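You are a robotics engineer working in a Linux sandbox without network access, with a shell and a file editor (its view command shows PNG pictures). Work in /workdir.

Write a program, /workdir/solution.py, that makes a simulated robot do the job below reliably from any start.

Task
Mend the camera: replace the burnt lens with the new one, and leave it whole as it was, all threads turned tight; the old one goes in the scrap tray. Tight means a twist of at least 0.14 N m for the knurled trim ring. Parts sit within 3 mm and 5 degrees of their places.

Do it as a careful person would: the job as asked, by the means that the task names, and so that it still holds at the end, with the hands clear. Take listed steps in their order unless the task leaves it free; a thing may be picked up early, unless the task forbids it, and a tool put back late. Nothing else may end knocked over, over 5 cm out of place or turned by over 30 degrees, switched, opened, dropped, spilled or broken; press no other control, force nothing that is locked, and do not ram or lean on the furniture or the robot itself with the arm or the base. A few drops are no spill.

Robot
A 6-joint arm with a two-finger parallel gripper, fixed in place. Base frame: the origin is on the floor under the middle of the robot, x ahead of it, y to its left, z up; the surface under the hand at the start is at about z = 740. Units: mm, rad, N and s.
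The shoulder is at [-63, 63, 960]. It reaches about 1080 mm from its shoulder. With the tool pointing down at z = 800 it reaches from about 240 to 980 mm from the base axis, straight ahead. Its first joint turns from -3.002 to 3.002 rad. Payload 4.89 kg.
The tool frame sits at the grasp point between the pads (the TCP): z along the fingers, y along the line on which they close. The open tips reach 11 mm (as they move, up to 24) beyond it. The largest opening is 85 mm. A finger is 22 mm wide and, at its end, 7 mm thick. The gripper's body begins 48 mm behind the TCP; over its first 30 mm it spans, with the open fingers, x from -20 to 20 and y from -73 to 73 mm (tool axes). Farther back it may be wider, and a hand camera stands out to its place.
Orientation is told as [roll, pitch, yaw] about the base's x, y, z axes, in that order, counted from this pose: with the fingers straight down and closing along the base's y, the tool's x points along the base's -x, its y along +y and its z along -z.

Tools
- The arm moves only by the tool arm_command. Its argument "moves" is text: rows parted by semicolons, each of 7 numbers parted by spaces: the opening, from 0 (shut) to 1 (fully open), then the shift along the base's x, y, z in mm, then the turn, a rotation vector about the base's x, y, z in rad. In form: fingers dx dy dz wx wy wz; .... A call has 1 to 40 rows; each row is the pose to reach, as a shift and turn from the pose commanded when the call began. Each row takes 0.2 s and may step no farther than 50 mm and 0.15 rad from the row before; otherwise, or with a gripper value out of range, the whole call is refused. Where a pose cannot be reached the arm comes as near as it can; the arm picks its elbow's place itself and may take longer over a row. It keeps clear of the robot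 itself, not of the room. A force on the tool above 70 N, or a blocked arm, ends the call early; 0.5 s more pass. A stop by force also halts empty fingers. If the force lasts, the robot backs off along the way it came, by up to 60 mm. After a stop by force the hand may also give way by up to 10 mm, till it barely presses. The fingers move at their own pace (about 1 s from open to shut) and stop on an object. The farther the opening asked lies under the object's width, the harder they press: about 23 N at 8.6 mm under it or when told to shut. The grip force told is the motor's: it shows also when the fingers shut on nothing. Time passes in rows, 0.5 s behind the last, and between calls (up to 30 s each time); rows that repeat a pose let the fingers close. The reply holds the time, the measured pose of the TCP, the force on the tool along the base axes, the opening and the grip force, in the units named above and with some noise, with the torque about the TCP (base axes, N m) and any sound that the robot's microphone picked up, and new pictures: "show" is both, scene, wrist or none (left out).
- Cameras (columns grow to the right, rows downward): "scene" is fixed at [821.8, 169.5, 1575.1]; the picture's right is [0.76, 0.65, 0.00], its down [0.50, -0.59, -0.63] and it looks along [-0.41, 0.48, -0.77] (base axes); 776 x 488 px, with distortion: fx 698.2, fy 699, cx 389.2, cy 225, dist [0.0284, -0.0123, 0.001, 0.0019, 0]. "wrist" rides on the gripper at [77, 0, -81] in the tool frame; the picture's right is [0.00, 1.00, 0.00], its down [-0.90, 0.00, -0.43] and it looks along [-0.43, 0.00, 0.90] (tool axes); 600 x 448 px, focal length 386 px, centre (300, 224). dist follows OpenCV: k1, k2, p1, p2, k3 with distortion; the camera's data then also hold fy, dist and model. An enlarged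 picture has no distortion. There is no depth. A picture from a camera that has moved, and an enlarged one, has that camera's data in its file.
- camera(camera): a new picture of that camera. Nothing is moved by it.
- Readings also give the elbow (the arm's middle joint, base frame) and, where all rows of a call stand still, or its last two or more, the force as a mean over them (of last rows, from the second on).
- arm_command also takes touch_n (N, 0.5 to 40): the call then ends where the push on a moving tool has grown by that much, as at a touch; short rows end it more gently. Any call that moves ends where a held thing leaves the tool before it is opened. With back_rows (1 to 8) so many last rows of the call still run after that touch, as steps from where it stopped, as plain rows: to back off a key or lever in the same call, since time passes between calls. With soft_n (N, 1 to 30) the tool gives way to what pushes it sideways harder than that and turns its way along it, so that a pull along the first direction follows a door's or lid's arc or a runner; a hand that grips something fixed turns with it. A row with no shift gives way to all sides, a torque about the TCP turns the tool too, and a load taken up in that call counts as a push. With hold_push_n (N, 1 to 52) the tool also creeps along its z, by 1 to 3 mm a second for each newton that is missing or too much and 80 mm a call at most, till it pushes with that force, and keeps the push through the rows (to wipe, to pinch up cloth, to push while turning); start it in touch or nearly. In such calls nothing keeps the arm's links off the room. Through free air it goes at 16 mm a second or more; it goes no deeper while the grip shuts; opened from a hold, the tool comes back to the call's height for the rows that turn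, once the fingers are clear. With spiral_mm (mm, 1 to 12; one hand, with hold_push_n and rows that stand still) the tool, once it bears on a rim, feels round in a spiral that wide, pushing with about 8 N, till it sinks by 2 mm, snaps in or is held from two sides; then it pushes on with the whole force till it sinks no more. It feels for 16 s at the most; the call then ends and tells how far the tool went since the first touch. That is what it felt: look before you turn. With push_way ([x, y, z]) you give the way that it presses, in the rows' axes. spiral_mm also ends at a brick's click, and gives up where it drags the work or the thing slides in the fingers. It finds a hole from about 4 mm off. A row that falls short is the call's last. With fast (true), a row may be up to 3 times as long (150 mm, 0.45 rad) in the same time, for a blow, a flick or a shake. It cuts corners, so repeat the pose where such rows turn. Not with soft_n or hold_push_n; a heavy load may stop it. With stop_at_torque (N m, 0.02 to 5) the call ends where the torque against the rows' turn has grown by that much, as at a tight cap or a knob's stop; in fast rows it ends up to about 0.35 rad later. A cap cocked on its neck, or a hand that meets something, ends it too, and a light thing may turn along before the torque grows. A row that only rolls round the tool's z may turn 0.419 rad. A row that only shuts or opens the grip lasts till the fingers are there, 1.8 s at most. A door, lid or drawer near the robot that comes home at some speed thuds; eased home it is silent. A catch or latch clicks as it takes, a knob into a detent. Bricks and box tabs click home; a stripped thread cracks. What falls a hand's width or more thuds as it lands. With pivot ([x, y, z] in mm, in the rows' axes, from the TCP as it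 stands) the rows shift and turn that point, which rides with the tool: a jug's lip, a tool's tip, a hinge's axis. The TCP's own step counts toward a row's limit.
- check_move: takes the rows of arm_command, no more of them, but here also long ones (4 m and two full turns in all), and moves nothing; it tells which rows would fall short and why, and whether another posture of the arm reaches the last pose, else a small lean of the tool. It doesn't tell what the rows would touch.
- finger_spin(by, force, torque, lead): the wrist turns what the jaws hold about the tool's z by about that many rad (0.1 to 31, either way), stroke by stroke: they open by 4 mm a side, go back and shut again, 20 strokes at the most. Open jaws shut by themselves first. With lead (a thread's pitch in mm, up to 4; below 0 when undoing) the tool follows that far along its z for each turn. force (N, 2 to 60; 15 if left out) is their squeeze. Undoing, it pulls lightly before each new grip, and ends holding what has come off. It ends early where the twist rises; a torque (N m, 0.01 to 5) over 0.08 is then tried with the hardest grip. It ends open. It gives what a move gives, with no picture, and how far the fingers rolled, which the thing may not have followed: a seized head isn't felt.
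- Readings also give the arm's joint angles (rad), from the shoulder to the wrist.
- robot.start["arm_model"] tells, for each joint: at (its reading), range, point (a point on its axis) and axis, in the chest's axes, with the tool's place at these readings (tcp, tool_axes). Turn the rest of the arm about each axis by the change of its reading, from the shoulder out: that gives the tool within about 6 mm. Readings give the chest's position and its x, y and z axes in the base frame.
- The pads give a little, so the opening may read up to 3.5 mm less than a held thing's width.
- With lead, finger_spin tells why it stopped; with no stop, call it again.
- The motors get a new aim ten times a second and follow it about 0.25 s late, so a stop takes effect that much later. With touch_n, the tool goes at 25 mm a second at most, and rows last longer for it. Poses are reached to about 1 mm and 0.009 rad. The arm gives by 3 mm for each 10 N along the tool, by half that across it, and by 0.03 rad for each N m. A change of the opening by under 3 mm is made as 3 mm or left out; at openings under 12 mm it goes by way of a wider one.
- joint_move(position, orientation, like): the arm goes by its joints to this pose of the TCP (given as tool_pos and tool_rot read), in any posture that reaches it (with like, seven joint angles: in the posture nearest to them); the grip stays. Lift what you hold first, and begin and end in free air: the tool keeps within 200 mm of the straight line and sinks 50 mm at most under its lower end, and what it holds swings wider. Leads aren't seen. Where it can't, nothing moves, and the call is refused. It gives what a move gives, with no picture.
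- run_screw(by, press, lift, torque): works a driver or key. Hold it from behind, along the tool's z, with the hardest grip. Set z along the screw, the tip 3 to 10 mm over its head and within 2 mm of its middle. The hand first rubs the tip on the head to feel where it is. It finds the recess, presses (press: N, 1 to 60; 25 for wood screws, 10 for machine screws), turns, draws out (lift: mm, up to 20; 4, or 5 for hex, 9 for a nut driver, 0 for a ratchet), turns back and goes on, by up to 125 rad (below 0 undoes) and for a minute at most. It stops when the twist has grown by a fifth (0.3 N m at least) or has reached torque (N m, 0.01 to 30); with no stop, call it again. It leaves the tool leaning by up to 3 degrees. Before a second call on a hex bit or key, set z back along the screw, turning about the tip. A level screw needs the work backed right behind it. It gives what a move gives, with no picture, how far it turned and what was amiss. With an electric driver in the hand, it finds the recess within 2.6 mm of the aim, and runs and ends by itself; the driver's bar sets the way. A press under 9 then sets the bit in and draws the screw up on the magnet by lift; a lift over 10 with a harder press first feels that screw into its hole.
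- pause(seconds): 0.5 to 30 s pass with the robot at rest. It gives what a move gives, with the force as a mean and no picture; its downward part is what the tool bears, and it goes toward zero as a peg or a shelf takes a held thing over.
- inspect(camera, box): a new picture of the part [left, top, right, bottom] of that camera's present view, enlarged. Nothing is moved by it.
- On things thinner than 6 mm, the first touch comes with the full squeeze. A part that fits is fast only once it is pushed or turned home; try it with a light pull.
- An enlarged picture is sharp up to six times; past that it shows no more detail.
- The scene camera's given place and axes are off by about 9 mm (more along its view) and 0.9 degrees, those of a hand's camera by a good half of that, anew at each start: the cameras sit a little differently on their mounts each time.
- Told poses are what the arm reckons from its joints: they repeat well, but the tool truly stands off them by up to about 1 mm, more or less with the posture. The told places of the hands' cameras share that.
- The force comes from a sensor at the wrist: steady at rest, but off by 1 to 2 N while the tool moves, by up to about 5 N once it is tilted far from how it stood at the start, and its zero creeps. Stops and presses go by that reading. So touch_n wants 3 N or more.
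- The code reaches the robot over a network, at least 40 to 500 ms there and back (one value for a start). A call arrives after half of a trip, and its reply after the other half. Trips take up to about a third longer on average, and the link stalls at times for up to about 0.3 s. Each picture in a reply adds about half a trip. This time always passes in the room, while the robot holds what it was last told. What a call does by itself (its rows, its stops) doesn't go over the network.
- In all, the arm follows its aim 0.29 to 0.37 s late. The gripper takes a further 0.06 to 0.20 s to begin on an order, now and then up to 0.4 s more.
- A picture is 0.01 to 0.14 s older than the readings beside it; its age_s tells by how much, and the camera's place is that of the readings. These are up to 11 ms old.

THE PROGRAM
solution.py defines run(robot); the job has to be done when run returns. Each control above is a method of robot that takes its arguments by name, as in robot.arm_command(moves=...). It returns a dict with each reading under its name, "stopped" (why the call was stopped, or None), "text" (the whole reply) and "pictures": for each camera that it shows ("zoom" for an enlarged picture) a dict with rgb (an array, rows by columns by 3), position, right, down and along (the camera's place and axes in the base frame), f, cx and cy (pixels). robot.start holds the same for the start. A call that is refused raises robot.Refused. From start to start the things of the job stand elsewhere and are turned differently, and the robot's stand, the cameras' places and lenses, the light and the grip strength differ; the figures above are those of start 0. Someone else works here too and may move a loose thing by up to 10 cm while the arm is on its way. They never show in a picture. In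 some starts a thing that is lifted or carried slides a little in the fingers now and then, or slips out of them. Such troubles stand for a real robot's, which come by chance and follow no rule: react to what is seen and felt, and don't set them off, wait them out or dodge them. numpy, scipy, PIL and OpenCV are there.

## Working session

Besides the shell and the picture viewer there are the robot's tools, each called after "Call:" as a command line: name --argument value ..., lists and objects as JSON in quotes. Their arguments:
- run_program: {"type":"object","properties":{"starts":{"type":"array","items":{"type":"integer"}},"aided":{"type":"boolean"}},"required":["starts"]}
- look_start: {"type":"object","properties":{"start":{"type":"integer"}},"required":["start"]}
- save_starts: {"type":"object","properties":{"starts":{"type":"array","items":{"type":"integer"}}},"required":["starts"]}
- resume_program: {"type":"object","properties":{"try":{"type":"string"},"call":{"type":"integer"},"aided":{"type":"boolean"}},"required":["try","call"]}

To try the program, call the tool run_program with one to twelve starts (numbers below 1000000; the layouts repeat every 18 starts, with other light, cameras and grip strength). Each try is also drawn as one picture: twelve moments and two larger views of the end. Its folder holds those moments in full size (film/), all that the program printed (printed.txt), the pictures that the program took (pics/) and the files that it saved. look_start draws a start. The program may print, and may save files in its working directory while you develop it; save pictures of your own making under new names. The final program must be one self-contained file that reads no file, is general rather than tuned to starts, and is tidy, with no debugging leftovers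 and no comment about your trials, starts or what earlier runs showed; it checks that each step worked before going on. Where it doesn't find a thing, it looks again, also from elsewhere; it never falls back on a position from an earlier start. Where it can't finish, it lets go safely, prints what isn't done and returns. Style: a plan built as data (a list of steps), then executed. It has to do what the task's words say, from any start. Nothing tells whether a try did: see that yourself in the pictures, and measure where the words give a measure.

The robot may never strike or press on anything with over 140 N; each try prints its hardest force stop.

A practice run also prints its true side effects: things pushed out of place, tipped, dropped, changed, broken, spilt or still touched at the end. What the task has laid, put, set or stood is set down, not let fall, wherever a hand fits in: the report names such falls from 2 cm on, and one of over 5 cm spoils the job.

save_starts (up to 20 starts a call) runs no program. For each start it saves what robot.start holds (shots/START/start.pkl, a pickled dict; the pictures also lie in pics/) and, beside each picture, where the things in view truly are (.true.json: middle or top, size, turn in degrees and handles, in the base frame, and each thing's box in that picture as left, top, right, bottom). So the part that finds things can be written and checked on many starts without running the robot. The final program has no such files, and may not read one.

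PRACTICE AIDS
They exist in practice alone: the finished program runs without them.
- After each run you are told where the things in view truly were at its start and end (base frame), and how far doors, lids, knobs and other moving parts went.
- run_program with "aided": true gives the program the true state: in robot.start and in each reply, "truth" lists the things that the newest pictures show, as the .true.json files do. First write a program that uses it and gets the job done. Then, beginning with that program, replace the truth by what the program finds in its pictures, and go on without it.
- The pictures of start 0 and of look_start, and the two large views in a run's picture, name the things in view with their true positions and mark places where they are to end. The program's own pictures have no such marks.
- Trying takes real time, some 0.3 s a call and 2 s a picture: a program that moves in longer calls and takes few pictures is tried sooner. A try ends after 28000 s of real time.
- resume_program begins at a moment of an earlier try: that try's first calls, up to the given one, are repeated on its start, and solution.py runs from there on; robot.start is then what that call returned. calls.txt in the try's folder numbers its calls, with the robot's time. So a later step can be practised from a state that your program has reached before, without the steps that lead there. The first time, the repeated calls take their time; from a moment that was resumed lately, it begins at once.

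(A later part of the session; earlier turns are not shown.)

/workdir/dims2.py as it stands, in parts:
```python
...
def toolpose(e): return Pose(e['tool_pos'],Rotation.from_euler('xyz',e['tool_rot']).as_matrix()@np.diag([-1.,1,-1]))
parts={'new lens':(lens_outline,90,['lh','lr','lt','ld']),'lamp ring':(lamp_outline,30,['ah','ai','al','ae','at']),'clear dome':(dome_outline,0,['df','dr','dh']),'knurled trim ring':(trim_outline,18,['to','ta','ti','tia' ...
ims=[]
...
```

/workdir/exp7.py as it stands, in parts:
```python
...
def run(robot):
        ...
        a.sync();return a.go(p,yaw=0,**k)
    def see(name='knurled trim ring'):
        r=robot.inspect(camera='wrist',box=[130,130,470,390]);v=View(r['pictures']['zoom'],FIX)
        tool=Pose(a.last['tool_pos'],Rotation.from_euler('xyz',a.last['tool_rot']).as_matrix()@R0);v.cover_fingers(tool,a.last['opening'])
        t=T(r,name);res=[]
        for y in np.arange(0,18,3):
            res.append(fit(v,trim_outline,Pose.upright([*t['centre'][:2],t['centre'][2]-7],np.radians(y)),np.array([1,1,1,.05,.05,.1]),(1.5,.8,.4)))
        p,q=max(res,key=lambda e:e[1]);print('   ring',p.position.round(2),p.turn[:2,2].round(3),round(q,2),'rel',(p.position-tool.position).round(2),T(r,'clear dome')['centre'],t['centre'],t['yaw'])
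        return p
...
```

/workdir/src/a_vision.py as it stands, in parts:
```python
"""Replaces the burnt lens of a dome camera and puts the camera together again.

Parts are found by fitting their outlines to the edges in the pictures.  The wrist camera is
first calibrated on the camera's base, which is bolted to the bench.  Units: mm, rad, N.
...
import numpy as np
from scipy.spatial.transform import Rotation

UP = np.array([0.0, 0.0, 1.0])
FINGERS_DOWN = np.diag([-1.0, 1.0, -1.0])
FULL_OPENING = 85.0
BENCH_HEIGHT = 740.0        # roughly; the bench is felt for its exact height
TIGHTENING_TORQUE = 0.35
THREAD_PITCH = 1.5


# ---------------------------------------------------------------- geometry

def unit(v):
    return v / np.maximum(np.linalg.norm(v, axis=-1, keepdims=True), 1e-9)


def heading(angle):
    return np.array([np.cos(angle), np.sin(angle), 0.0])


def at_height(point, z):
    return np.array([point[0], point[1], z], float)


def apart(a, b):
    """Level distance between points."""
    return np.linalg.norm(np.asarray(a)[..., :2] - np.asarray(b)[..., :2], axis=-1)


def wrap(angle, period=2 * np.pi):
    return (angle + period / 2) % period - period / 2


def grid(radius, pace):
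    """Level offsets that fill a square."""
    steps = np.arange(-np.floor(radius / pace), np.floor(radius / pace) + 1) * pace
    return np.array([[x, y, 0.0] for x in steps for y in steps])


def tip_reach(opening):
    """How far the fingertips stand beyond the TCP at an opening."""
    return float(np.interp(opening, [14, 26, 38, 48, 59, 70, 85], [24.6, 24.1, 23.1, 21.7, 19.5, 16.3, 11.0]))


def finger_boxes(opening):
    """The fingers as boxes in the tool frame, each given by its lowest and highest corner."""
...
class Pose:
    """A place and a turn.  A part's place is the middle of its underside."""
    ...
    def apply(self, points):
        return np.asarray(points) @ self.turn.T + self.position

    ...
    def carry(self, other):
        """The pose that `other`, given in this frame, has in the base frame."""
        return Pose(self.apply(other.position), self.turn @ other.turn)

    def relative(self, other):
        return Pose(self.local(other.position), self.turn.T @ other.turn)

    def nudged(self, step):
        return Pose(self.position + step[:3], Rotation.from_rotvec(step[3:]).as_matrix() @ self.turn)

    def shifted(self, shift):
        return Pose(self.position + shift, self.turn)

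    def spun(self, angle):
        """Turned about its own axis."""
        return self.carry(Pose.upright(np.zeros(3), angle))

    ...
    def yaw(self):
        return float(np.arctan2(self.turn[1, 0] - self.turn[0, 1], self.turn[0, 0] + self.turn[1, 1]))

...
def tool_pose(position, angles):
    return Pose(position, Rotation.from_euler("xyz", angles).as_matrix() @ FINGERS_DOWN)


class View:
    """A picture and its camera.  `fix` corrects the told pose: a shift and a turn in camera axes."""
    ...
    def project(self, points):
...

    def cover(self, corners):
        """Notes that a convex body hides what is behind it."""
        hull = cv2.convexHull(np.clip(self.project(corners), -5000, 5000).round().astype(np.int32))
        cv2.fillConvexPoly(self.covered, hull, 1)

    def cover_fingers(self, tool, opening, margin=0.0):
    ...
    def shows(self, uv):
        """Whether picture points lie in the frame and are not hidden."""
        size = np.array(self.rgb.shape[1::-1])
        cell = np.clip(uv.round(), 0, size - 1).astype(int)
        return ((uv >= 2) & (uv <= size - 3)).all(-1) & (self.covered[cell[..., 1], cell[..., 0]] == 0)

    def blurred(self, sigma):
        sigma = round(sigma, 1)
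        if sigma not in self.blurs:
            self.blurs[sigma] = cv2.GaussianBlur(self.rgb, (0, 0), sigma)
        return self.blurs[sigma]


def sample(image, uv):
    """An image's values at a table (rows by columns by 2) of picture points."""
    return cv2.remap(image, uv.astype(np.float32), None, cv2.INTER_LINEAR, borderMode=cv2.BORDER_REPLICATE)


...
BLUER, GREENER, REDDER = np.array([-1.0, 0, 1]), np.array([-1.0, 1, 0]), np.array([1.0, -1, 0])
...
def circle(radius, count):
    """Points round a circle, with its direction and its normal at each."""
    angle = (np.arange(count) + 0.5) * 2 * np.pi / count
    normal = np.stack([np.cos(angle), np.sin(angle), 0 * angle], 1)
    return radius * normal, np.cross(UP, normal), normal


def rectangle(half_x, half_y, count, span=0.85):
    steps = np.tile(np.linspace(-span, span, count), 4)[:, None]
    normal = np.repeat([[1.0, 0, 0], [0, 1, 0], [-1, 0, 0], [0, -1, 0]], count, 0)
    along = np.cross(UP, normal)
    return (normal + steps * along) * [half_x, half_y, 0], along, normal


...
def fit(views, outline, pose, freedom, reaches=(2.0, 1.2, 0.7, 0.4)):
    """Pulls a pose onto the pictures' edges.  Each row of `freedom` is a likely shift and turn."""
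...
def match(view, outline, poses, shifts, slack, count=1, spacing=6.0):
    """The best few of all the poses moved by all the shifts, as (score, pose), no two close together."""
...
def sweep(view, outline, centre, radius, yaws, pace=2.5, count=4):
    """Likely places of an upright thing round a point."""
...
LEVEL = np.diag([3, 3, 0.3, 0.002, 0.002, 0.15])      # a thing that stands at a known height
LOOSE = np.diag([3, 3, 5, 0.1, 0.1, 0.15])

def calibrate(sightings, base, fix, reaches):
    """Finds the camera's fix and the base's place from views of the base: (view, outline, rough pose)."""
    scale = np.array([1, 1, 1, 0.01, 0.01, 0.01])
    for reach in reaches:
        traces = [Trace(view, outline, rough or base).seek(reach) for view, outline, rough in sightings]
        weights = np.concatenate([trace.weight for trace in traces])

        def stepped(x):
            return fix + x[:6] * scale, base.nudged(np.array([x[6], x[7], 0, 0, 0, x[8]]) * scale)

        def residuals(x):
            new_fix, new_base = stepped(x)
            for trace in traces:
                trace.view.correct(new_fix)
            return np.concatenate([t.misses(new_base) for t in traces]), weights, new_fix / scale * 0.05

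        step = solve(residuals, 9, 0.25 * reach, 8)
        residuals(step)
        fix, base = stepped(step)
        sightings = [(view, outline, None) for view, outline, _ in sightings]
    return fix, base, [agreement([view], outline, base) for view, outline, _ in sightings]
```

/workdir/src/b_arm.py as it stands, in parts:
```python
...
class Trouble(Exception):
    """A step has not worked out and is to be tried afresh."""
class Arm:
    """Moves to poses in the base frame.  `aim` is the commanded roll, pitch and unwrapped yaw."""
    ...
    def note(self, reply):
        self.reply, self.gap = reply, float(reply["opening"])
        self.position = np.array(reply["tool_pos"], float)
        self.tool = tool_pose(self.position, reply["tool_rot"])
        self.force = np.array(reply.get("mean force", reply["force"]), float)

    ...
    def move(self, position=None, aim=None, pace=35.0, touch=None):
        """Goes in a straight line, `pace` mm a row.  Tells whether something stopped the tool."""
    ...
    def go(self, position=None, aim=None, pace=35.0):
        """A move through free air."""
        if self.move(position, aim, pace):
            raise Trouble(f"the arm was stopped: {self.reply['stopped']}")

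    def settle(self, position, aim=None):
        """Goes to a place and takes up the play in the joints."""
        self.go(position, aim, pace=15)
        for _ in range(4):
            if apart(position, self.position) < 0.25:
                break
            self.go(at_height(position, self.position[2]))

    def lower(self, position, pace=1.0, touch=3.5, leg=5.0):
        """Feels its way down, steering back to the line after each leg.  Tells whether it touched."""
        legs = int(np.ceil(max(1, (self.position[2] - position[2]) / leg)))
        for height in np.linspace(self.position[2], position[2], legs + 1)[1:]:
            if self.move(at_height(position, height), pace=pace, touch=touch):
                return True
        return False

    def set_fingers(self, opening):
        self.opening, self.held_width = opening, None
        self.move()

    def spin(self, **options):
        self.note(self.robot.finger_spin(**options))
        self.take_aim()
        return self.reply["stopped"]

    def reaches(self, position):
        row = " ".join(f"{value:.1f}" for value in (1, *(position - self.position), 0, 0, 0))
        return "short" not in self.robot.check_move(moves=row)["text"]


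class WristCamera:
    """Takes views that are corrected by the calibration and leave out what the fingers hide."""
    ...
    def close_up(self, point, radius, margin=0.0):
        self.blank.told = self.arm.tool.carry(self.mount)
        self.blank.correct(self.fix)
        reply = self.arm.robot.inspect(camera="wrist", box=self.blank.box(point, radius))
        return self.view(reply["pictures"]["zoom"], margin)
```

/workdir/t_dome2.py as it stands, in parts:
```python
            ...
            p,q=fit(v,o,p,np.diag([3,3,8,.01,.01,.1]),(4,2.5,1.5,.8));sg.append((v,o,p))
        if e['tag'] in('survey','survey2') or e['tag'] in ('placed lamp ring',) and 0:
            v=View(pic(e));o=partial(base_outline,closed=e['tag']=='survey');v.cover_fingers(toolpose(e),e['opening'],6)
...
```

```bash
cd /workdir && python3 - <<'E'
s=open('src/b_arm.py').read()
a=s.index('    def lower(');b=s.index('    def set_fingers')
s=s[:a]+'''    def lower(self, position, pace=1.0, touch=3.5, leg=5.0, back=UP):
        """Feels its way down a line, steering back to it after each leg.  Tells whether it touched."""
        distance = (self.position - position) @ back
        stops = np.linspace(distance, 0, int(np.ceil(max(1, distance / leg))) + 1)[1:]
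        return any(self.move(position + left * back, pace=pace, touch=touch) for left in stops)

'''+s[b:]
s=s.replace('''return "short" not in self.robot.check_move(moves=row)["text"]''','''return "would fall short" not in self.robot.check_move(moves=row)["text"]''')
open('src/b_arm.py','w').write(s)
s=open('src/a_vision.py').read()
s=s.replace('from scipy.spatial.transform import Rotation\n','from scipy import ndimage\nfrom scipy.spatial.transform import Rotation\n')
open('src/a_vision.py','w').write(s)
E
cat > src/c_job.py <<'E'


# ---------------------------------------------------------------- the things on the bench

def disc(radius, height):
    points = grid(radius, 6)
    return np.vstack([points[apart(points, np.zeros(2)) < radius], circle(radius, 24)[0]]) + height * UP


def slab(half_x, half_y, height):
    return grid(1.0, 0.125) * [half_x, half_y, 0] + height * UP


BASE_TOP = np.vstack([slab(50, 45, 8), slab(76, 14, 14), disc(33, 25), disc(25, 31.7)])


@dataclass(eq=False)
class Thing:
    name: str
    outline: Callable
    top: np.ndarray         # points that bound it from above
    period: float           # the turn after which it looks the same
    steps: int              # how many turns within a period are tried when looking for it
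    pose: Pose = None       # where it was last seen

    @property
    def radius(self):
        return float(apart(self.top, np.zeros(2)).max())

    @property
    def height(self):
        return float(self.top[:, 2].max())

    @property
    def yaws(self):
        return np.arange(self.steps) * self.period / self.steps

    def middle(self, pose):
        return pose.apply(self.height / 2 * UP)

    def corners(self, pose):
        return pose.apply(np.vstack([self.top, self.top * [1, 1, 0]]))


@dataclass(eq=False)
class Part(Thing):
    mounted_outline: Callable = None
    width: float = 0.0          # between the pads
    opening: float = 0.0        # to go round it
    closing: float = 0.0
    grip_height: float = 0.0    # of the TCP over its underside
    seat: float = 0.0           # height of its underside when it is in place
    entry: float = 0.0          # height at which it first may meet what it goes on
    mounted: bool = False


def lens(name, board_shade):
    return Part(name, partial(lens_outline, board_shade=board_shade), np.vstack([slab(12, 12, 5), disc(7, 24)]),
                np.pi / 2, 6, mounted_outline=partial(lens_outline, board_shade=board_shade, sunk=4),
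                width=14, opening=30, closing=0, grip_height=33, seat=26, entry=32)


class BenchMap:
    """Which places round the camera were seen to be bare bench."""

    CELL = 3.0

    def __init__(self, centre):
        cells = centre + grid(420, self.CELL)
        self.cells = cells.reshape(int(np.sqrt(len(cells))), -1, 3)
        self.range = apart(self.cells, centre)
        self.seen = np.zeros(self.range.shape, bool)
        self.plain = self.seen.copy()
        self.tint = None

    def read(self, view):
        """The places that a view shows, and those of them that are smooth and of the bench's tint."""
        light = np.log(view.blurred(1.5) + 8)
        uv = view.project(self.cells)
        shown = view.shows(uv)
        steep = ndimage.maximum_filter(np.hypot(*np.gradient(light, axis=(0, 1))).max(-1), 3)
        smooth = shown & (sample(steep, uv) < 0.03)
        tint = sample(light[..., ::2] - light[..., 1:2], uv)
        if self.tint is None:
            self.tint = np.median(tint[smooth & (self.range < 220)], 0)
        return shown, smooth & (np.linalg.norm(tint - self.tint, axis=-1) < 0.17)

    def add(self, view):
        shown, plain = self.read(view)
        self.seen |= shown
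        self.plain |= plain

    def strike_out(self, view, spot, radius):
        """Takes in what has come to stand near a spot.  Tells whether there was anything."""
        shown, plain = self.read(view)
        taken = ndimage.binary_opening(shown & ~plain) & (apart(self.cells, spot) < radius)
        self.plain &= ~taken
        return taken.any()

    def clutter(self):
        """Edge points of the things that are no part of the job."""
        taken = ndimage.binary_opening(self.seen & ~self.plain)
        return self.cells[taken & ~ndimage.binary_erosion(taken)][::2]

    def room(self):
        """For each place, its distance from all that is not the bare bench round the camera."""
        labels = ndimage.label(ndimage.binary_opening(self.plain, iterations=3))[0]
        bench = np.isin(labels, labels[self.range < 110]) & (labels > 0)
        return ndimage.distance_transform_edt(np.pad(bench, 1))[1:-1, 1:-1] * self.CELL


def clearance(tool, opening, points):
    """How near the hand comes to any of the points on its way in along the tool's axis."""
    boxes = np.vstack([finger_boxes(opening), [[[-45, -75, 0], [45, 75, -48]], [[40, -30, 0], [105, 30, -60]]]])
    boxes[:, 0, 2] = -400
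    local = tool.local(points)[:, None]
    outside = np.maximum(np.maximum(boxes[:, 0] - local, local - boxes[:, 1]), 0)
    return float(np.linalg.norm(outside, axis=-1).min(initial=100.0))


def leaning(axis):
    """The least turn that brings the vertical onto an axis."""
    hinge = np.cross(UP, axis)
    return Rotation.from_rotvec(unit(hinge) * np.arctan2(np.linalg.norm(hinge), axis[2])).as_matrix()


# ---------------------------------------------------------------- the job

class Job:
    def __init__(self, robot):
        self.robot = robot
        self.arm = Arm(robot)
        self.camera = WristCamera(self.arm)
        self.base = self.bench = self.held = self.grip = None
        self.home_yaw = 0.0
        self.sightings, self.overviews = [], []
        self.trim = Part("trim ring", trim_outline, disc(29.5, 13.9), np.pi / 10, 4,
                         mounted_outline=partial(trim_outline, mounted=True),
                         width=59, opening=72, closing=48, grip_height=20.5, seat=26.6, entry=48)
        self.dome = Part("dome", dome_outline, np.vstack([disc(25.3, 2), disc(23.3, 39.5)]), np.pi, 1,
                         mounted_outline=dome_outline,
                         width=45, opening=65, closing=40, grip_height=28, seat=32, entry=42)
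        self.lamp = Part("lamp ring", lamp_outline, disc(19, 9.3), np.pi / 6, 4, mounted_outline=lamp_outline,
                         width=38, opening=52, closing=28, grip_height=24, seat=32, entry=50)
        self.old_lens, self.new_lens = lens("burnt lens", REDDER), lens("new lens", GREENER)
        self.tray = Thing("scrap tray", tray_outline, rectangle(60, 55, 20, span=1)[0] + 26 * UP, np.pi, 12)
        self.things = [self.trim, self.dome, self.lamp, self.old_lens, self.new_lens, self.tray]

    # ------------------------------------------------------------ getting about

    @property
    def bench_height(self):
        return self.base.position[2]

    def upright(self, turn=0.0):
        return np.array([0, 0, self.home_yaw + turn])

    def aim_of(self, tool):
        aim = Rotation.from_matrix(tool.turn @ FINGERS_DOWN).as_euler("xyz")
        aim[2] = self.home_yaw + wrap(aim[2] - self.home_yaw)
        return aim

    def obstacles(self, but=None):
        tops = [thing.pose.apply(thing.top) for thing in self.things
                if thing.pose and thing is not but and thing is not self.held]
        return np.vstack([self.base.apply(BASE_TOP), *tops])

    def travel(self, point, aim, lowest=0.0):
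        """Goes over a point, clear of all that stands on the way and with the TCP not below `lowest`."""
        here, points = self.arm.position, self.obstacles()
        way = (point - here)[:2]
        share = np.clip((points - here)[:, :2] @ way / max(way @ way, 1e-6), 0, 1)
        near = points[apart(points, here[:2] + share[:, None] * way) < 80]
        hang = 25.0
        if self.held:
            hang = max(hang, self.held.corners(self.grip)[:, 2].max())
        height = max(near[:, 2].max(initial=self.bench_height + 25) + 10 + hang, lowest)
        if here[2] < height - 2:
            self.arm.go(at_height(here, height), pace=20)
        self.arm.go(at_height(point, height), aim, pace=25 if self.held else 40)

    def stand_back(self, point, back, height, side=0.0):
        """Takes the hand to where its camera overlooks a point."""
        ahead = heading(self.home_yaw)
        station = at_height(point - back * ahead + side * np.cross(UP, ahead), self.bench_height + height)
        for _ in range(8):
            if self.arm.reaches(station):
                break
            station -= 25 * heading(np.arctan2(station[1], station[0]))
        self.travel(station, self.upright(), station[2])

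    def best_hand(self, part, pose, height):
        """The pose of the tool over a part that leaves most room for the open fingers."""
        known, clutter = self.obstacles(but=part), self.bench.clutter()
        clutter = clutter[apart(clutter, pose.position) < 140]
        axis = pose.axis if pose.tilt > 0.05 else UP

        def hand(turn):
            level = tool_pose(np.zeros(3), self.upright(turn))
            return Pose(pose.position + height * axis, leaning(axis) @ level.turn)

        def merit(turn):
            tool = hand(turn)
            return (min(clearance(tool, part.opening, known), 10)
                    + 0.3 * min(clearance(tool, part.opening, clutter + 10 * UP), 10)
                    + 0.05 * min(clearance(tool, part.opening, clutter + 200 * UP), 20) - abs(turn))

        return hand(max(np.radians(np.arange(-90, 91, 15)), key=merit))

    # ------------------------------------------------------------ finding things

    def find_camera(self):
        scene = View(self.robot.camera(camera="scene")["pictures"]["scene"])
        guesses = sweep(scene, base_outline, BENCH_HEIGHT * UP, 1050, np.radians([0, 30, 60]), pace=4, count=3)
        places = [pose.position for score, pose in guesses if score > 0.65]
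        places += [at_height(700 * heading(self.arm.aim[2] + turn), BENCH_HEIGHT) for turn in (0.9, 0.4, 1.4, 0)]
        for place in places:
            self.base, self.home_yaw = Pose.upright(place), np.arctan2(place[1], place[0])
            self.stand_back(place, 90, 190)
            wide = self.camera.wide()
            for _, guess in sweep(wide, base_outline, place, 200, np.radians([0, 30, 60]), pace=4, count=2):
                view = self.camera.close_up(guess.position, 90, margin=8)
                pose, quality = self.fit_base(view, base_outline, guess, np.radians(np.arange(-90, 90, 7.5)))
                if quality > 0.55:
                    self.base = Pose.upright(at_height(pose.position, BENCH_HEIGHT), pose.yaw)
                    self.home_yaw = np.arctan2(pose.position[1], pose.position[0])
                    self.sightings = [(view, base_outline, pose)]
                    self.put_in_place(self.trim, self.dome, self.lamp, self.old_lens)
                    return
        raise Trouble("the camera is not to be seen")

    def put_in_place(self, *parts):
        for part in parts:
            part.pose, part.mounted = self.base.shifted(part.seat * UP), True

    @staticmethod
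    def fit_base(view, outline, guess, yaws):
        poses = [Pose.upright(guess.position + rise * UP, yaw) for yaw in yaws for rise in (-10, 0, 10)]
        found = [fit([view], outline, pose, np.diag([3, 3, 8, 0.01, 0.01, 0.1]), (4, 2.5, 1.5, 0.8))
                 for _, pose in match(view, outline, poses, grid(24, 2), 1.5, count=3, spacing=0)]
        return max(found, key=lambda item: item[1])

    def sight_base(self, outline, stations):
        """Adds views of the base from some stations (shift, turn) and calibrates the camera anew."""
        for shift, turn in stations:
            self.arm.go(self.base.position + shift, self.upright(turn))
            view = self.camera.close_up(self.base.position + 15 * UP, 75, margin=6)
            pose, quality = self.fit_base(view, outline, self.base, [self.base.yaw])
            if quality > 0.45:
                self.sightings.append((view, outline, pose))
        self.camera.fix, self.base, qualities = calibrate(self.sightings, self.base, self.camera.fix)
        self.sightings = [(view, outline, None) for view, outline, _ in self.sightings]
        if len(qualities) < 4 or np.median(qualities) < 0.5:
            raise Trouble("the views of the base do not agree")

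    def calibrate_camera(self):
        ahead = heading(self.home_yaw)
        side, high = np.cross(UP, ahead), 100 * UP
        self.travel(self.base.position - 50 * ahead, self.upright(), self.bench_height + 110)
        self.sight_base(base_outline, [(high - 30 * ahead + 45 * side, 0), (high - 30 * ahead - 45 * side, 0),
                                       (high, -np.pi / 2), (high, np.pi / 2), (high, 0)])
        self.put_in_place(self.trim, self.dome, self.lamp, self.old_lens)

    def overlook(self):
        """Wide views of the whole workplace, one at a time."""
        for back, side in ((90, 0), (200, -140), (280, 0), (200, 140)):
            self.stand_back(self.base.position, back, 210, side)
            yield self.camera.wide()

    def survey(self):
        views = []
        for view in self.overlook():
            views.append(view)
            for thing in (self.tray, self.new_lens):
                thing.pose = thing.pose or self.spot(thing, view, self.base.position, 320)
        self.bench = BenchMap(self.base.position)
        for thing in (self.tray, self.new_lens):
            if not thing.pose:
                self.search(thing)
        for view in views:
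            for thing in self.things:
                view.cover(thing.corners(thing.pose), margin=7)
            view.cover(self.base.apply(np.vstack([BASE_TOP, BASE_TOP * [1, 1, 0]])), margin=7)
            self.bench.add(view)

    def feel_bench(self):
        self.arm.set_fingers(30)
        spot = self.free_spot(self.new_lens)
        self.arm.go(spot + (tip_reach(30) + 15) * UP)
        if not self.arm.lower(spot + (tip_reach(30) - 12) * UP, pace=0.8, leg=30):
            raise Trouble("the bench is not where it seemed to be")
        rise = self.arm.position[2] - tip_reach(self.arm.gap) - self.bench_height
        self.arm.go(self.arm.position + 20 * UP)
        self.base = self.base.shifted(rise * UP)
        self.camera.fix[:3] -= rise * self.camera.mount.turn[2]
        for thing in self.things:
            thing.pose = thing.pose.shifted(rise * UP)

    def examine(self, thing, guess, radius):
        """Fits a thing that stands upright within `radius` of a guess to a close-up."""
        view = self.camera.close_up(thing.middle(guess), thing.radius + radius + 8)
        poses = [Pose.upright(guess.position, yaw) for yaw in [guess.yaw, *thing.yaws]]
        guesses = match(view, thing.outline, poses, grid(radius, 1.2), 0.8, count=3, spacing=0)
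        return best_fit([view], thing.outline, [pose for _, pose in guesses], LEVEL)

    def spot(self, thing, view, centre, radius):
        """Looks for a thing in a wide view and makes sure of it in a close-up."""
        centre = at_height(centre, self.bench_height)
        for score, guess in sweep(view, thing.outline, centre, radius, thing.yaws, count=3):
            if score > 0.3:
                pose, quality = self.examine(thing, guess, 8)
                if quality > FOUND:
                    return pose
        return None

    def search(self, thing):
        """Looks for a thing round its last place, then everywhere."""
        centre = thing.pose.position if thing.pose else self.base.position
        for back, side in ((20, 0), (110, 0), (60, 90), (60, -90)):
            self.stand_back(centre, back, 170, side)
            pose = self.spot(thing, self.camera.wide(), centre, 160)
            if pose:
                thing.pose = pose
                return
        for view in self.overlook():
            pose = self.spot(thing, view, self.base.position, 400)
            if pose:
                thing.pose = pose
                return
        raise Trouble(f"the {thing.name} is not to be seen")

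    def hover_over(self, part):
        """Brings the open hand over a loose part, wherever it now is, and gives the tool's pose for the grip."""
        for _ in range(6):
            tool = self.best_hand(part, part.pose, part.grip_height)
            self.travel(tool.position, self.aim_of(tool))
            self.arm.go(at_height(tool.position, part.pose.position[2] + part.height + 32))
            pose, quality = self.examine(part, part.pose, 10)
            if quality < FOUND:
                self.search(part)
                continue
            shift, part.pose = pose.position - part.pose.position, pose
            if np.linalg.norm(shift) < 4:
                return tool.shifted(shift)
        raise Trouble(f"the {part.name} does not stay in one place")

    def check_mounted(self, part, height):
        """Looks at a part on the camera from close by.  Gives its pose and the quality of the fit."""
        expected = Pose.upright(self.base.position + height * UP, part.pose.yaw)
        view = self.camera.close_up(part.middle(expected), part.radius + 12)
        poses = [expected.shifted(rise * UP).spun(yaw) for rise in (0, 3, 7, 12, 17) for yaw in part.yaws]
        guesses = match(view, part.mounted_outline, poses, grid(3, 0.75), 0.5, count=4, spacing=0)
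        return best_fit([view], part.mounted_outline, [expected] + [pose for _, pose in guesses], LOOSE)

    # ------------------------------------------------------------ handling

    def reach_round(self, part):
        """Puts the open fingers round a part."""
        self.arm.set_fingers(part.opening)
        if part.mounted:
            tool = tool_pose(part.pose.position + part.grip_height * UP, self.upright())
            self.travel(tool.position, self.upright())
        else:
            tool = self.hover_over(part)
        self.arm.settle(tool.position + (part.height + 6) * UP)
        if self.arm.lower(tool.position, pace=2.5, touch=6, leg=10) and self.arm.position[2] > tool.position[2] + 2:
            raise Trouble(f"the fingers have met something on their way round the {part.name}")
        self.arm.settle(tool.position)

    def take_hold(self, part):
        self.arm.set_fingers(part.closing)
        if abs(self.arm.gap - part.width) > 3.5:
            self.arm.set_fingers(part.opening)
            raise Trouble(f"the fingers have missed the {part.name}")
        self.arm.held_width = part.width
        pose = Pose.upright(part.pose.position, self.arm.tool.yaw_of_tool if part is self.dome else part.pose.yaw)
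        self.held, self.grip = part, self.arm.tool.relative(pose)
        self.grip.position[1] = 0

    def pick_up(self, part):
        if self.held is part:
            return
        self.reach_round(part)
        self.take_hold(part)
        self.lift(part.entry - part.seat + 4 if part.mounted else 15)

    def lift(self, height):
        part = self.held
        part.mounted = False
        if self.arm.move(self.arm.position + height * UP, pace=3, touch=30):
            raise Trouble(f"the {part.name} does not come free")
        self.measure_grip()

    def measure_grip(self):
        """Sees how the held part sits in the fingers, where it may have slid or swung."""
        part, tool = self.held, self.arm.tool
        last = tool.carry(self.grip)
        outline = partial(dome_outline, gap=self.arm.gap) if part is self.dome else part.outline
        view = self.camera.close_up(part.middle(last), part.radius + 16)
        x, y, z = tool.turn.T
        still = np.zeros(3)
        freedom = np.array([[*3 * x, *still], [*0.7 * y, *still], [*3 * z, *still],
                            [*still, *0.01 * x], [*still, *0.1 * y], [*still, *0.1 * last.axis]])
        spins = part.yaws if part is self.trim else [0]
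        poses = [last.spun(spin).nudged(np.array([*still, *swing * y]))
                 for swing in np.radians(np.arange(-40, 41, 5)) for spin in spins]
        guesses = match(view, outline, poses, grid(14, 1.2) @ np.array([x, z, y]), 0.8, count=3, spacing=0)
        same, kept = best_fit([view], outline, [last.spun(spin) for spin in spins], freedom)
        other, quality = best_fit([view], outline, [pose for _, pose in guesses], freedom)
        if max(kept, quality) > 0.4:
            self.grip = tool.relative(other if quality > kept + 0.05 else same)

    def held_pose(self):
        return self.arm.tool.carry(self.grip)

    def hand_for(self, target):
        """The pose of the tool that brings the held part to a pose."""
        grip = self.grip
        axis = grip.axis * [1, 1, -1]
        if np.hypot(*axis[:2]) < 0.025:
            grip = Pose(grip.position, FINGERS_DOWN @ leaning(FINGERS_DOWN @ grip.axis).T @ FINGERS_DOWN @ grip.turn)
        turn = target.turn @ grip.turn.T
        return Pose(target.position - turn @ grip.position, turn)

    def nearest_turn(self, target, turn=0.0):
        """Of the poses that look like a target, the one that keeps the hand nearest to a yaw."""
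        part = self.held
        miss = self.home_yaw + turn - self.aim_of(self.hand_for(target))[2]
        return target.spun(miss if part in (self.trim, self.dome) else miss - wrap(miss, part.period))

    def release(self):
        part = self.held
        part.pose, self.held = self.held_pose(), None
        self.arm.set_fingers(part.opening)
        self.arm.go(self.arm.position + (part.height + 32 - part.grip_height) * UP, pace=10)

    def free_spot(self, part):
        """Takes the hand over bare bench with room for a part and the fingers, and gives that spot."""
        for _ in range(6):
            cells, room = self.bench.cells.reshape(-1, 3), self.bench.room().ravel()
            cells, room = cells[room > part.radius + 10][::5], room[room > part.radius + 10][::5]
            known = self.obstacles()
            room = np.minimum(room, cKDTree(known[:, :2]).query(cells[:, :2])[0])
            outward = np.hypot(cells[:, 0], cells[:, 1]) - np.hypot(*self.base.position[:2])
            cost = (apart(cells, self.base.position) + np.maximum(outward + 50, 0)
                    + 6 * np.maximum(part.radius + 45 - room, 0))
            choices = (at_height(cell, self.bench_height) for cell in cells[np.argsort(cost)[:200:10]])
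            spot = next((spot for spot in choices if self.arm.reaches(spot + 100 * UP)), None)
            if spot is None:
                break
            self.travel(spot, self.upright())
            view = self.camera.wide(margin=4)
            if self.held:
                view.cover(self.held.corners(self.held_pose()), margin=10)
            if not self.bench.strike_out(view, spot, part.radius + 12):
                return spot
        raise Trouble("there is no free place on the bench")

    def set_down(self, spot):
        """Stands the held part on a level surface."""
        part = self.held
        self.measure_grip()
        turn = self.aim_of(self.best_hand(part, Pose.upright(spot), part.grip_height))[2] - self.home_yaw
        target = Pose.upright(spot)
        target = target.spun(self.home_yaw + turn - self.aim_of(self.hand_for(target))[2])
        tool = self.hand_for(target)
        self.arm.go(at_height(tool.position, self.arm.position[2]), self.aim_of(tool))
        touched = (self.arm.lower(tool.position + 4 * UP, pace=3, touch=5, leg=100)
                   or self.arm.lower(tool.position - 5 * UP, pace=0.8, leg=10))
        if not touched or self.held_pose().position[2] > spot[2] + 4:
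            self.arm.go(self.arm.position + 20 * UP)
            raise Trouble(f"the {part.name} has not come to stand")
        self.release()

    # ------------------------------------------------------------ the steps

    def unscrew(self, part):
        self.arm.set_fingers(FULL_OPENING)
        self.travel(part.pose.position, self.upright())
        pose, quality = self.check_mounted(part, part.seat)
        self.reach_round(part)
        for _ in range(3):
            if self.arm.spin(by=-25, force=30, lead=-THREAD_PITCH):
                break
        part.pose = Pose.upright(self.arm.position - part.grip_height * UP)
        self.take_hold(part)
        self.lift(self.bench_height + 75 - part.pose.position[2])

    def lay_aside(self, part):
        self.pick_up(part)
        self.set_down(self.free_spot(part))
        pose, quality = self.examine(part, Pose.upright(at_height(part.pose.position, self.bench_height), part.pose.yaw), 10)
        if quality > FOUND:
            part.pose = pose

    def scrap(self, part):
        self.pick_up(part)
        for _ in range(4):
            self.stand_back(self.tray.pose.position, 30, 130)
            pose, quality = self.examine(self.tray, self.tray.pose, 15)
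            if quality > FOUND:
                break
            self.search(self.tray)
        self.tray.pose = pose
        self.travel(pose.position, self.upright())
        self.set_down(pose.position + TRAY_FLOOR * UP)

    def measure_socket(self):
        self.arm.set_fingers(60)
        self.travel(self.base.position, self.upright())
        self.sight_base(partial(base_outline, closed=False),
                        [(70 * UP, -np.pi / 2), (70 * UP, np.pi / 2), (90 * UP, 0), (60 * UP, 0)])

    def install(self, part, guide):
        """Lowers a part into its place, centred on the part that guides it."""
        self.pick_up(part)
        centre = guide.pose.position if guide else self.base.position
        seat = Pose.upright(at_height(centre, self.bench_height + part.seat), self.base.yaw)
        seat = self.nearest_turn(seat)
        tool = self.hand_for(seat)
        self.travel(tool.position, self.aim_of(tool))
        hover = (part.entry + 3 - part.seat) * UP
        for offset in [np.zeros(3), np.zeros(3), *circle(0.8, 4)[0], *circle(1.6, 6)[0]]:
            self.measure_grip()
            tool = self.hand_for(seat.shifted(offset))
            self.arm.settle(at_height(tool.position, self.arm.position[2]), self.aim_of(tool))
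            self.arm.lower(tool.position + hover, pace=3, touch=5, leg=10)
            self.arm.settle(at_height(tool.position, self.arm.position[2]))
            self.arm.lower(tool.position - 1.5 * UP)
            short = self.held_pose().position[2] - seat.position[2]
            if short < {self.trim: 20, self.lamp: 4}.get(part, 1.3):
                break
            self.arm.go(at_height(self.arm.position, (tool.position + hover)[2]), pace=5)
        else:
            raise Trouble(f"the {part.name} does not go in")
        self.release()
        part.mounted = True
        pose, quality = self.check_mounted(part, part.seat + (3 if part is self.trim else 0))
        part.pose = pose if part is not self.dome else seat

    def tighten(self, part):
        part.pose = self.base.shifted((part.seat + 2.5) * UP)
        self.reach_round(part)
        for _ in range(3):
            stop = self.arm.spin(by=20, force=20, lead=THREAD_PITCH, torque=TIGHTENING_TORQUE)
            if stop:
                break
        self.arm.set_fingers(FULL_OPENING)
        self.arm.go(self.arm.position + 45 * UP, pace=10)
        self.arm.go(aim=self.upright())
        pose, quality = self.check_mounted(part, part.seat)

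    def withdraw(self):
        self.stand_back(self.base.position, 120, 190)

    def attempt(self, action, *arguments):
        for _ in range(4):
            try:
                action(self, *arguments)
                return True
            except Trouble as trouble:
                print("Trouble:", trouble)
                if self.held and not self.arm.held_width:
                    self.held.pose = Pose.upright(at_height(self.held_pose().position, self.bench_height))
                    self.held = None
        return False


def plan(job):
    return [
        ("find the camera", Job.find_camera),
        ("calibrate the wrist camera", Job.calibrate_camera),
        ("find the tray, the new lens and free room", Job.survey),
        ("feel the height of the bench", Job.feel_bench),
        ("unscrew the trim ring", Job.unscrew, job.trim),
        ("lay the trim ring aside", Job.lay_aside, job.trim),
        ("lay the dome aside", Job.lay_aside, job.dome),
        ("lay the lamp ring aside", Job.lay_aside, job.lamp),
        ("put the burnt lens in the scrap tray", Job.scrap, job.old_lens),
        ("measure the empty socket", Job.measure_socket),
        ("put the new lens in", Job.install, job.new_lens, None),
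        ("put the lamp ring back", Job.install, job.lamp, job.new_lens),
        ("put the dome back", Job.install, job.dome, job.lamp),
        ("put the trim ring back", Job.install, job.trim, None),
        ("turn the trim ring tight", Job.tighten, job.trim),
        ("take the hand away", Job.withdraw),
    ]


def run(robot):
    job = Job(robot)
    steps = plan(job)
    for index, (description, *step) in enumerate(steps):
        if not job.attempt(*step):
            print("Not done:", "; ".join(later[0] for later in steps[index:]))
            return
    print("The camera is mended.")
E
python3 - <<'E'
s=open('/workdir/src/a_vision.py').read()
s=s.replace('from scipy.spatial.transform','from scipy.spatial import cKDTree\nfrom scipy.spatial.transform')
s=s.replace('THREAD_PITCH = 1.5\n','THREAD_PITCH = 1.5\nTRAY_FLOOR = 4.0\nFOUND = 0.5                 # share of an outline that has to lie on edges\n')
s=s.replace('''    def cover(self, corners):
        """Notes that a convex body hides what is behind it."""
        hull = cv2.convexHull(np.clip(self.project(corners), -5000, 5000).round().astype(np.int32))
        cv2.fillConvexPoly(self.covered, hull, 1)
''','''    def cover(self, corners, margin=0.0):
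        """Notes that a convex body hides what is behind it."""
        if margin:
            corners = (corners[:, None] + circle(margin, 8)[0]).reshape(-1, 3)
        hull = cv2.convexHull(np.clip(self.project(corners), -5000, 5000).round().astype(np.int32))
        cv2.fillConvexPoly(self.covered, hull, 1)
''')
s=s.replace('def calibrate(sightings, base, fix, reaches):','def calibrate(sightings, base, fix, reaches=(1.0, 1.0, 0.6, 0.5)):')
open('/workdir/src/a_vision.py','w').write(s)
s=open('/workdir/src/c_job.py').read()
s=s.replace('self.arm.tool.yaw_of_tool','self.arm.aim[2]')
open('/workdir/src/c_job.py','w').write(s)
E
cat > src/z_dev.py <<'E'


# ---- practice only
import pickle, time, traceback
_run = run
_NAMES = {"trim ring": "knurled trim ring", "dome": "clear dome", "scrap tray": "wdc scrap"}
_S = dict(truth={}, calls=0, views=[], depth=0, job=None, t=0)
class _Robot:
    def __init__(s, r):
        s.r = r; s.Refused = r.Refused; s.start = r.start; s.seen(r.start)
    def seen(s, r):
        _S['t'] = r.get('time_s', _S['t'])
        for t in r.get('truth') or []:
            o = _S['truth'].get(t['name']); j = _S['job']
            k = 'centre' if 'centre' in t else 'top'
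            h = j and j.held and _NAMES.get(j.held.name, j.held.name)
            if o and t['name'] not in (h, 'leaflet', _S.get('lastheld')) and k in t and np.linalg.norm(np.subtract(o[k], t[k])) > 5:
                print('   MOVED', t['name'], o[k], '->', t[k], t.get('yaw'), t.get('tilt'), 'call', _S['calls'])
            _S['truth'][t['name']] = t
        if _S['job'] and r.get('pictures'): _S['lastheld'] = _S['job'].held and _NAMES.get(_S['job'].held.name, _S['job'].held.name)
    def __getattr__(s, n):
        f = getattr(s.r, n)
        def g(**k):
            _S['calls'] += 1
            r = f(**k); s.seen(r)
            if n == 'finger_spin': print('   spin', k, r['stopped'], r['tool_pos'], r['tool_rot'], r.get('fingers rolled'), r['opening'])
            elif r.get('stopped'): print('   stop@%d' % _S['calls'], r['stopped'][:60].replace('the force on the tool changed by as much as was asked', 'touch'), r['tool_pos'], r['force'], r['opening'])
            if n != 'check_move':
                for l in r['text'].split('\n'):
                    if 'sound' in l or 'heard' in l or 'out of reach' in l or 'microphone' in l: print('   note@%d' % _S['calls'], l[:140])
            return r
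        return g
def _tr(name):
    t = _S['truth'].get(_NAMES.get(name, name))
    return t and ' TRUE %s foot %s yaw %s tilt %s' % ((t.get('centre') or t['top'])[:2], t.get('foot_top_z', [0])[0], t.get('yaw'), t.get('tilt')) or ''
def _f(v):
    if isinstance(v, Pose): return '<%.1f %.1f %.1f y%.0f t%.1f>' % (*v.position, np.degrees(v.yaw), np.degrees(v.tilt))
    if isinstance(v, Thing): return v.name
    if isinstance(v, (tuple, list)): return '(' + ' '.join(_f(q) for q in v) + ')'
    if isinstance(v, np.ndarray): return str(v.round(2).tolist())
    if isinstance(v, float): return '%.2f' % v
    return '' if isinstance(v, View) or callable(v) else str(v)
def _wrap(name):
    f = getattr(Job, name)
    def g(self, *a, **k):
        r = f(self, *a, **k)
        th = next((q for q in a if isinstance(q, Thing)), self.held)
        if name == 'measure_grip':
            ax = self.grip.axis
            print('   grip@%d' % _S['calls'], th.name, self.grip.position.round(2), 'pitch %.1f roll %.1f' % (np.degrees(np.arctan2(ax[0], -ax[2])), np.degrees(ax[1])), 'q', _S.get('q'), 'gap', self.arm.gap, _f(self.held_pose()), _tr(th.name))
        else: print('   %s@%d' % (name, _S['calls']), th and th.name, _f(r), _tr(th.name) if th else '')
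        return r
    setattr(Job, name, g)
for _n in ('examine', 'check_mounted', 'measure_grip', 'free_spot', 'identify'):
    if hasattr(Job, _n): _wrap(_n)
_bf = best_fit
def best_fit(*a, **k):
    r = _bf(*a, **k); _S['q'] = (_S.get('q', [0])[-1], round(r[1], 2)); return r
_cal = calibrate
def calibrate(*a, **k):
    r = _cal(*a, **k); print('   cal', r[0].round(3), _f(r[1]), np.round(r[2], 2)); return r
_view = WristCamera.view
def _v(self, picture, margin):
    n = _S['calls']; j = _S['job']
    cv2.imwrite('v%03d.png' % n, np.asarray(picture['rgb'])[..., ::-1])
    _S['views'].append(dict(call=n, file='v%03d.png' % n, pic={k: np.array(v).tolist() for k, v in picture.items() if k != 'rgb'}, fix=self.fix.tolist(), tool=self.arm.reply['tool_pos'], rot=self.arm.reply['tool_rot'], gap=self.arm.gap, margin=margin, truth=dict(_S['truth']), held=j.held and j.held.name, base=j.base and [j.base.position.tolist(), j.base.yaw], grip=j.held and [j.grip.position.tolist(), j.grip.turn.tolist()]))
    return _view(self, picture, margin)
WristCamera.view = _v
_init = Job.__init__
def _i(self, robot): _init(self, robot); _S['job'] = self
Job.__init__ = _i
_plan = plan
def plan(job):
    def named(d, f):
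        def g(*a):
            print('== %s @%d t=%.0f cpu=%.0f' % (d, _S['calls'], _S['t'], time.process_time())); return f(*a)
        return g
    return [(d, named(d, f), *a) for d, f, *a in _plan(job)]
def run(robot):
    try: _run(_Robot(robot))
    except Exception: traceback.print_exc(file=__import__('sys').stdout)
    finally:
        pickle.dump(_S['views'], open('views.pkl', 'wb'))
        b = _S['job'].bench
        if b is not None: cv2.imwrite('map.png', np.dstack([b.seen * 80, b.plain * 120, np.clip(b.room() * 3, 0, 255)]).astype(np.uint8))
E
cat > build.sh <<'E'
#!/bin/sh
cd /workdir
cat src/a_vision.py src/b_arm.py src/c_job.py > final.py
if [ "$1" = final ]; then cp final.py solution.py; else cat final.py src/z_dev.py > solution.py; fi
python3 -c "import solution" 
E
chmod +x build.sh && ./build.sh
```

```text
(no output)
```

Call:
run_program --starts '[14]' --aided true

```text
start 14: the program ran to its end; ended at 730 s after 398 calls; force stops 0; side effects: none; picture: runs/012_start14/film.png
truly, at the start (base frame, mm): new lens middle [456.0, 645.0, 752.0], turned -51.0 degrees; lamp ring middle [560.0, 760.0, 776.0], turned 0.0 degrees; clear dome middle [560.0, 760.0, 792.0], turned 0.0 degrees; knurled trim ring middle [560.0, 760.0, 774.0], turned 0.0 degrees; burnt lens middle [560.0, 760.0, 778.0], turned 0.0 degrees; wdc scrap top [390.0, 810.0, 744.0], turned 0.0 degrees
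truly, at the end (base frame, mm): new lens middle [560.0, 759.0, 778.0], turned -90.0 degrees; lamp ring middle [560.0, 759.0, 776.0], turned 12.0 degrees; clear dome middle [561.0, 760.0, 792.0], turned 7.0 degrees; knurled trim ring middle [560.0, 760.0, 774.0], turned -19.0 degrees; burnt lens middle [385.0, 817.0, 756.0], turned 0.0 degrees; wdc scrap top [390.0, 810.0, 744.0], turned 0.0 degrees; scrap tray middle [390.0, 810.0, 753.0], turned 0.0 degrees; keypad board middle [210.0, 690.0, 764.0], turned 0.0 degrees; camera parts holder middle [745.0, 780.0, 743.0], turned 0.0 degrees; switch plate middle [210.0, 770.0, 756.0], turned 0.0 degrees; plate holder middle [210.0, 770.0, 747.0], turned 0.0 degrees; leaflet middle [475.0, 1032.0, 873.0], turned 5.0 degrees; volume knob middle [210.0, 845.0, 753.0], turned 0.0 degrees
61.1, 759.9, 807.5] [-0.3, 0.1, 0.8] 44.9
   grip@296 dome [ 0.44 -0.51 26.72] pitch -0.3 roll -1.0 q (0.42, 0.42) gap 44.9 <561.0 759.3 785.0 y54 t1.0>  TRUE [562.0, 760.0] foot 784.0 yaw 3.0 tilt 0
   stop@308 stopped in row 4: the force on the tool changed by as much a [561.2, 760.9, 807.5] [-0.6, 0.3, 0.9] 44.9
   grip@310 dome [ 0.16 -0.07 27.36] pitch -0.5 roll -1.0 q (0.42, 0.42) gap 44.9 <561.2 760.8 784.0 y54 t1.1>  TRUE [561.0, 762.0] foot 784.0 yaw 5.0 tilt 0
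   stop@319 stopped in row 4: the force on the tool changed by as much a [560.3, 759.7, 807.3] [-0.3, 1.2, 0.7] 44.9
   grip@321 dome [ 0.47 -0.13 27.36] pitch -0.4 roll -1.1 q (0.42, 0.43) gap 44.9 <560.3 759.2 785.1 y55 t1.1>  TRUE [561.0, 760.0] foot 785.0 yaw 6.0 tilt 0
   stop@327 stopped in row 4: the force on the tool changed by as much a [560.6, 759.4, 807.6] [-0.3, 0.6, 0.8] 44.9
   grip@329 dome [ 0.48 -0.23 27.44] pitch -0.3 roll -1.0 q (0.46, 0.46) gap 44.9 <560.3 759.2 784.4 y56 t1.1>  TRUE [561.0, 760.0] foot 784.0 yaw 7.0 tilt 0
   stop@343 stopped in row 6: the force on the tool changed by as much a [561.2, 760.1, 799.5] [-0.6, 0.2, 0.5] 44.9
   check_mounted@346 dome (<561.5 760.2 772.2 y56 t0.6> 0.39)  TRUE [562.0, 761.0] foot 772.0 yaw 7.0 tilt 0
== put the trim ring back @346 t=590 cpu=24
   examine@351 trim ring (<556.8 633.6 739.9 y3 t0.0> 0.87)  TRUE [557.0, 634.0] foot 740.0 yaw -1.0 tilt 0
   grip@362 trim ring [ 0.58 -0.33 20.31] pitch -0.2 roll -0.0 q (0.89, 0.89) gap 58.0 <556.4 633.3 755.2 y3 t0.1>  TRUE [557.0, 634.0] foot 755.0 yaw -2.0 tilt 0
   grip@365 trim ring [ 0.87 -0.52 20.18] pitch -0.2 roll -0.0 q (0.9, 0.9) gap 58.0 <559.5 758.6 826.1 y21 t0.1>  TRUE [560.0, 760.0] foot 826.0 yaw -2.0 tilt 0
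   stop@380 stopped in row 5: the force on the tool changed by as much a [560.9, 760.4, 791.9] [-0.6, 0.4, 0.6] 58.0
   check_mounted@383 trim ring (<559.9 759.2 769.6 y4 t0.1> 0.84)  TRUE [560.0, 760.0] foot 770.0 yaw -18.0 tilt 0
== turn the trim ring tight @383 t=647 cpu=25
   spin {'by': 20, 'force': 20, 'lead': 1.5, 'torque': 0.35} the twist at the wrist rose to the torque asked for [560.0, 759.6, 788.9] [0.009, -0.009, 0.569] 12.654 72.8
   check_mounted@395 trim ring (<560.1 759.4 766.7 y3 t0.1> 0.81)  TRUE [560.0, 760.0] foot 767.0 yaw -19.0 tilt 0
== take the hand away @395 t=726 cpu=25
   note@397 out of reach, approached as far as the arm can: row 4 (row 4: joint 3 at its end (1 is at the shoulder); short by 10.0 mm and 0.0 rad)
The camera is mended.
```

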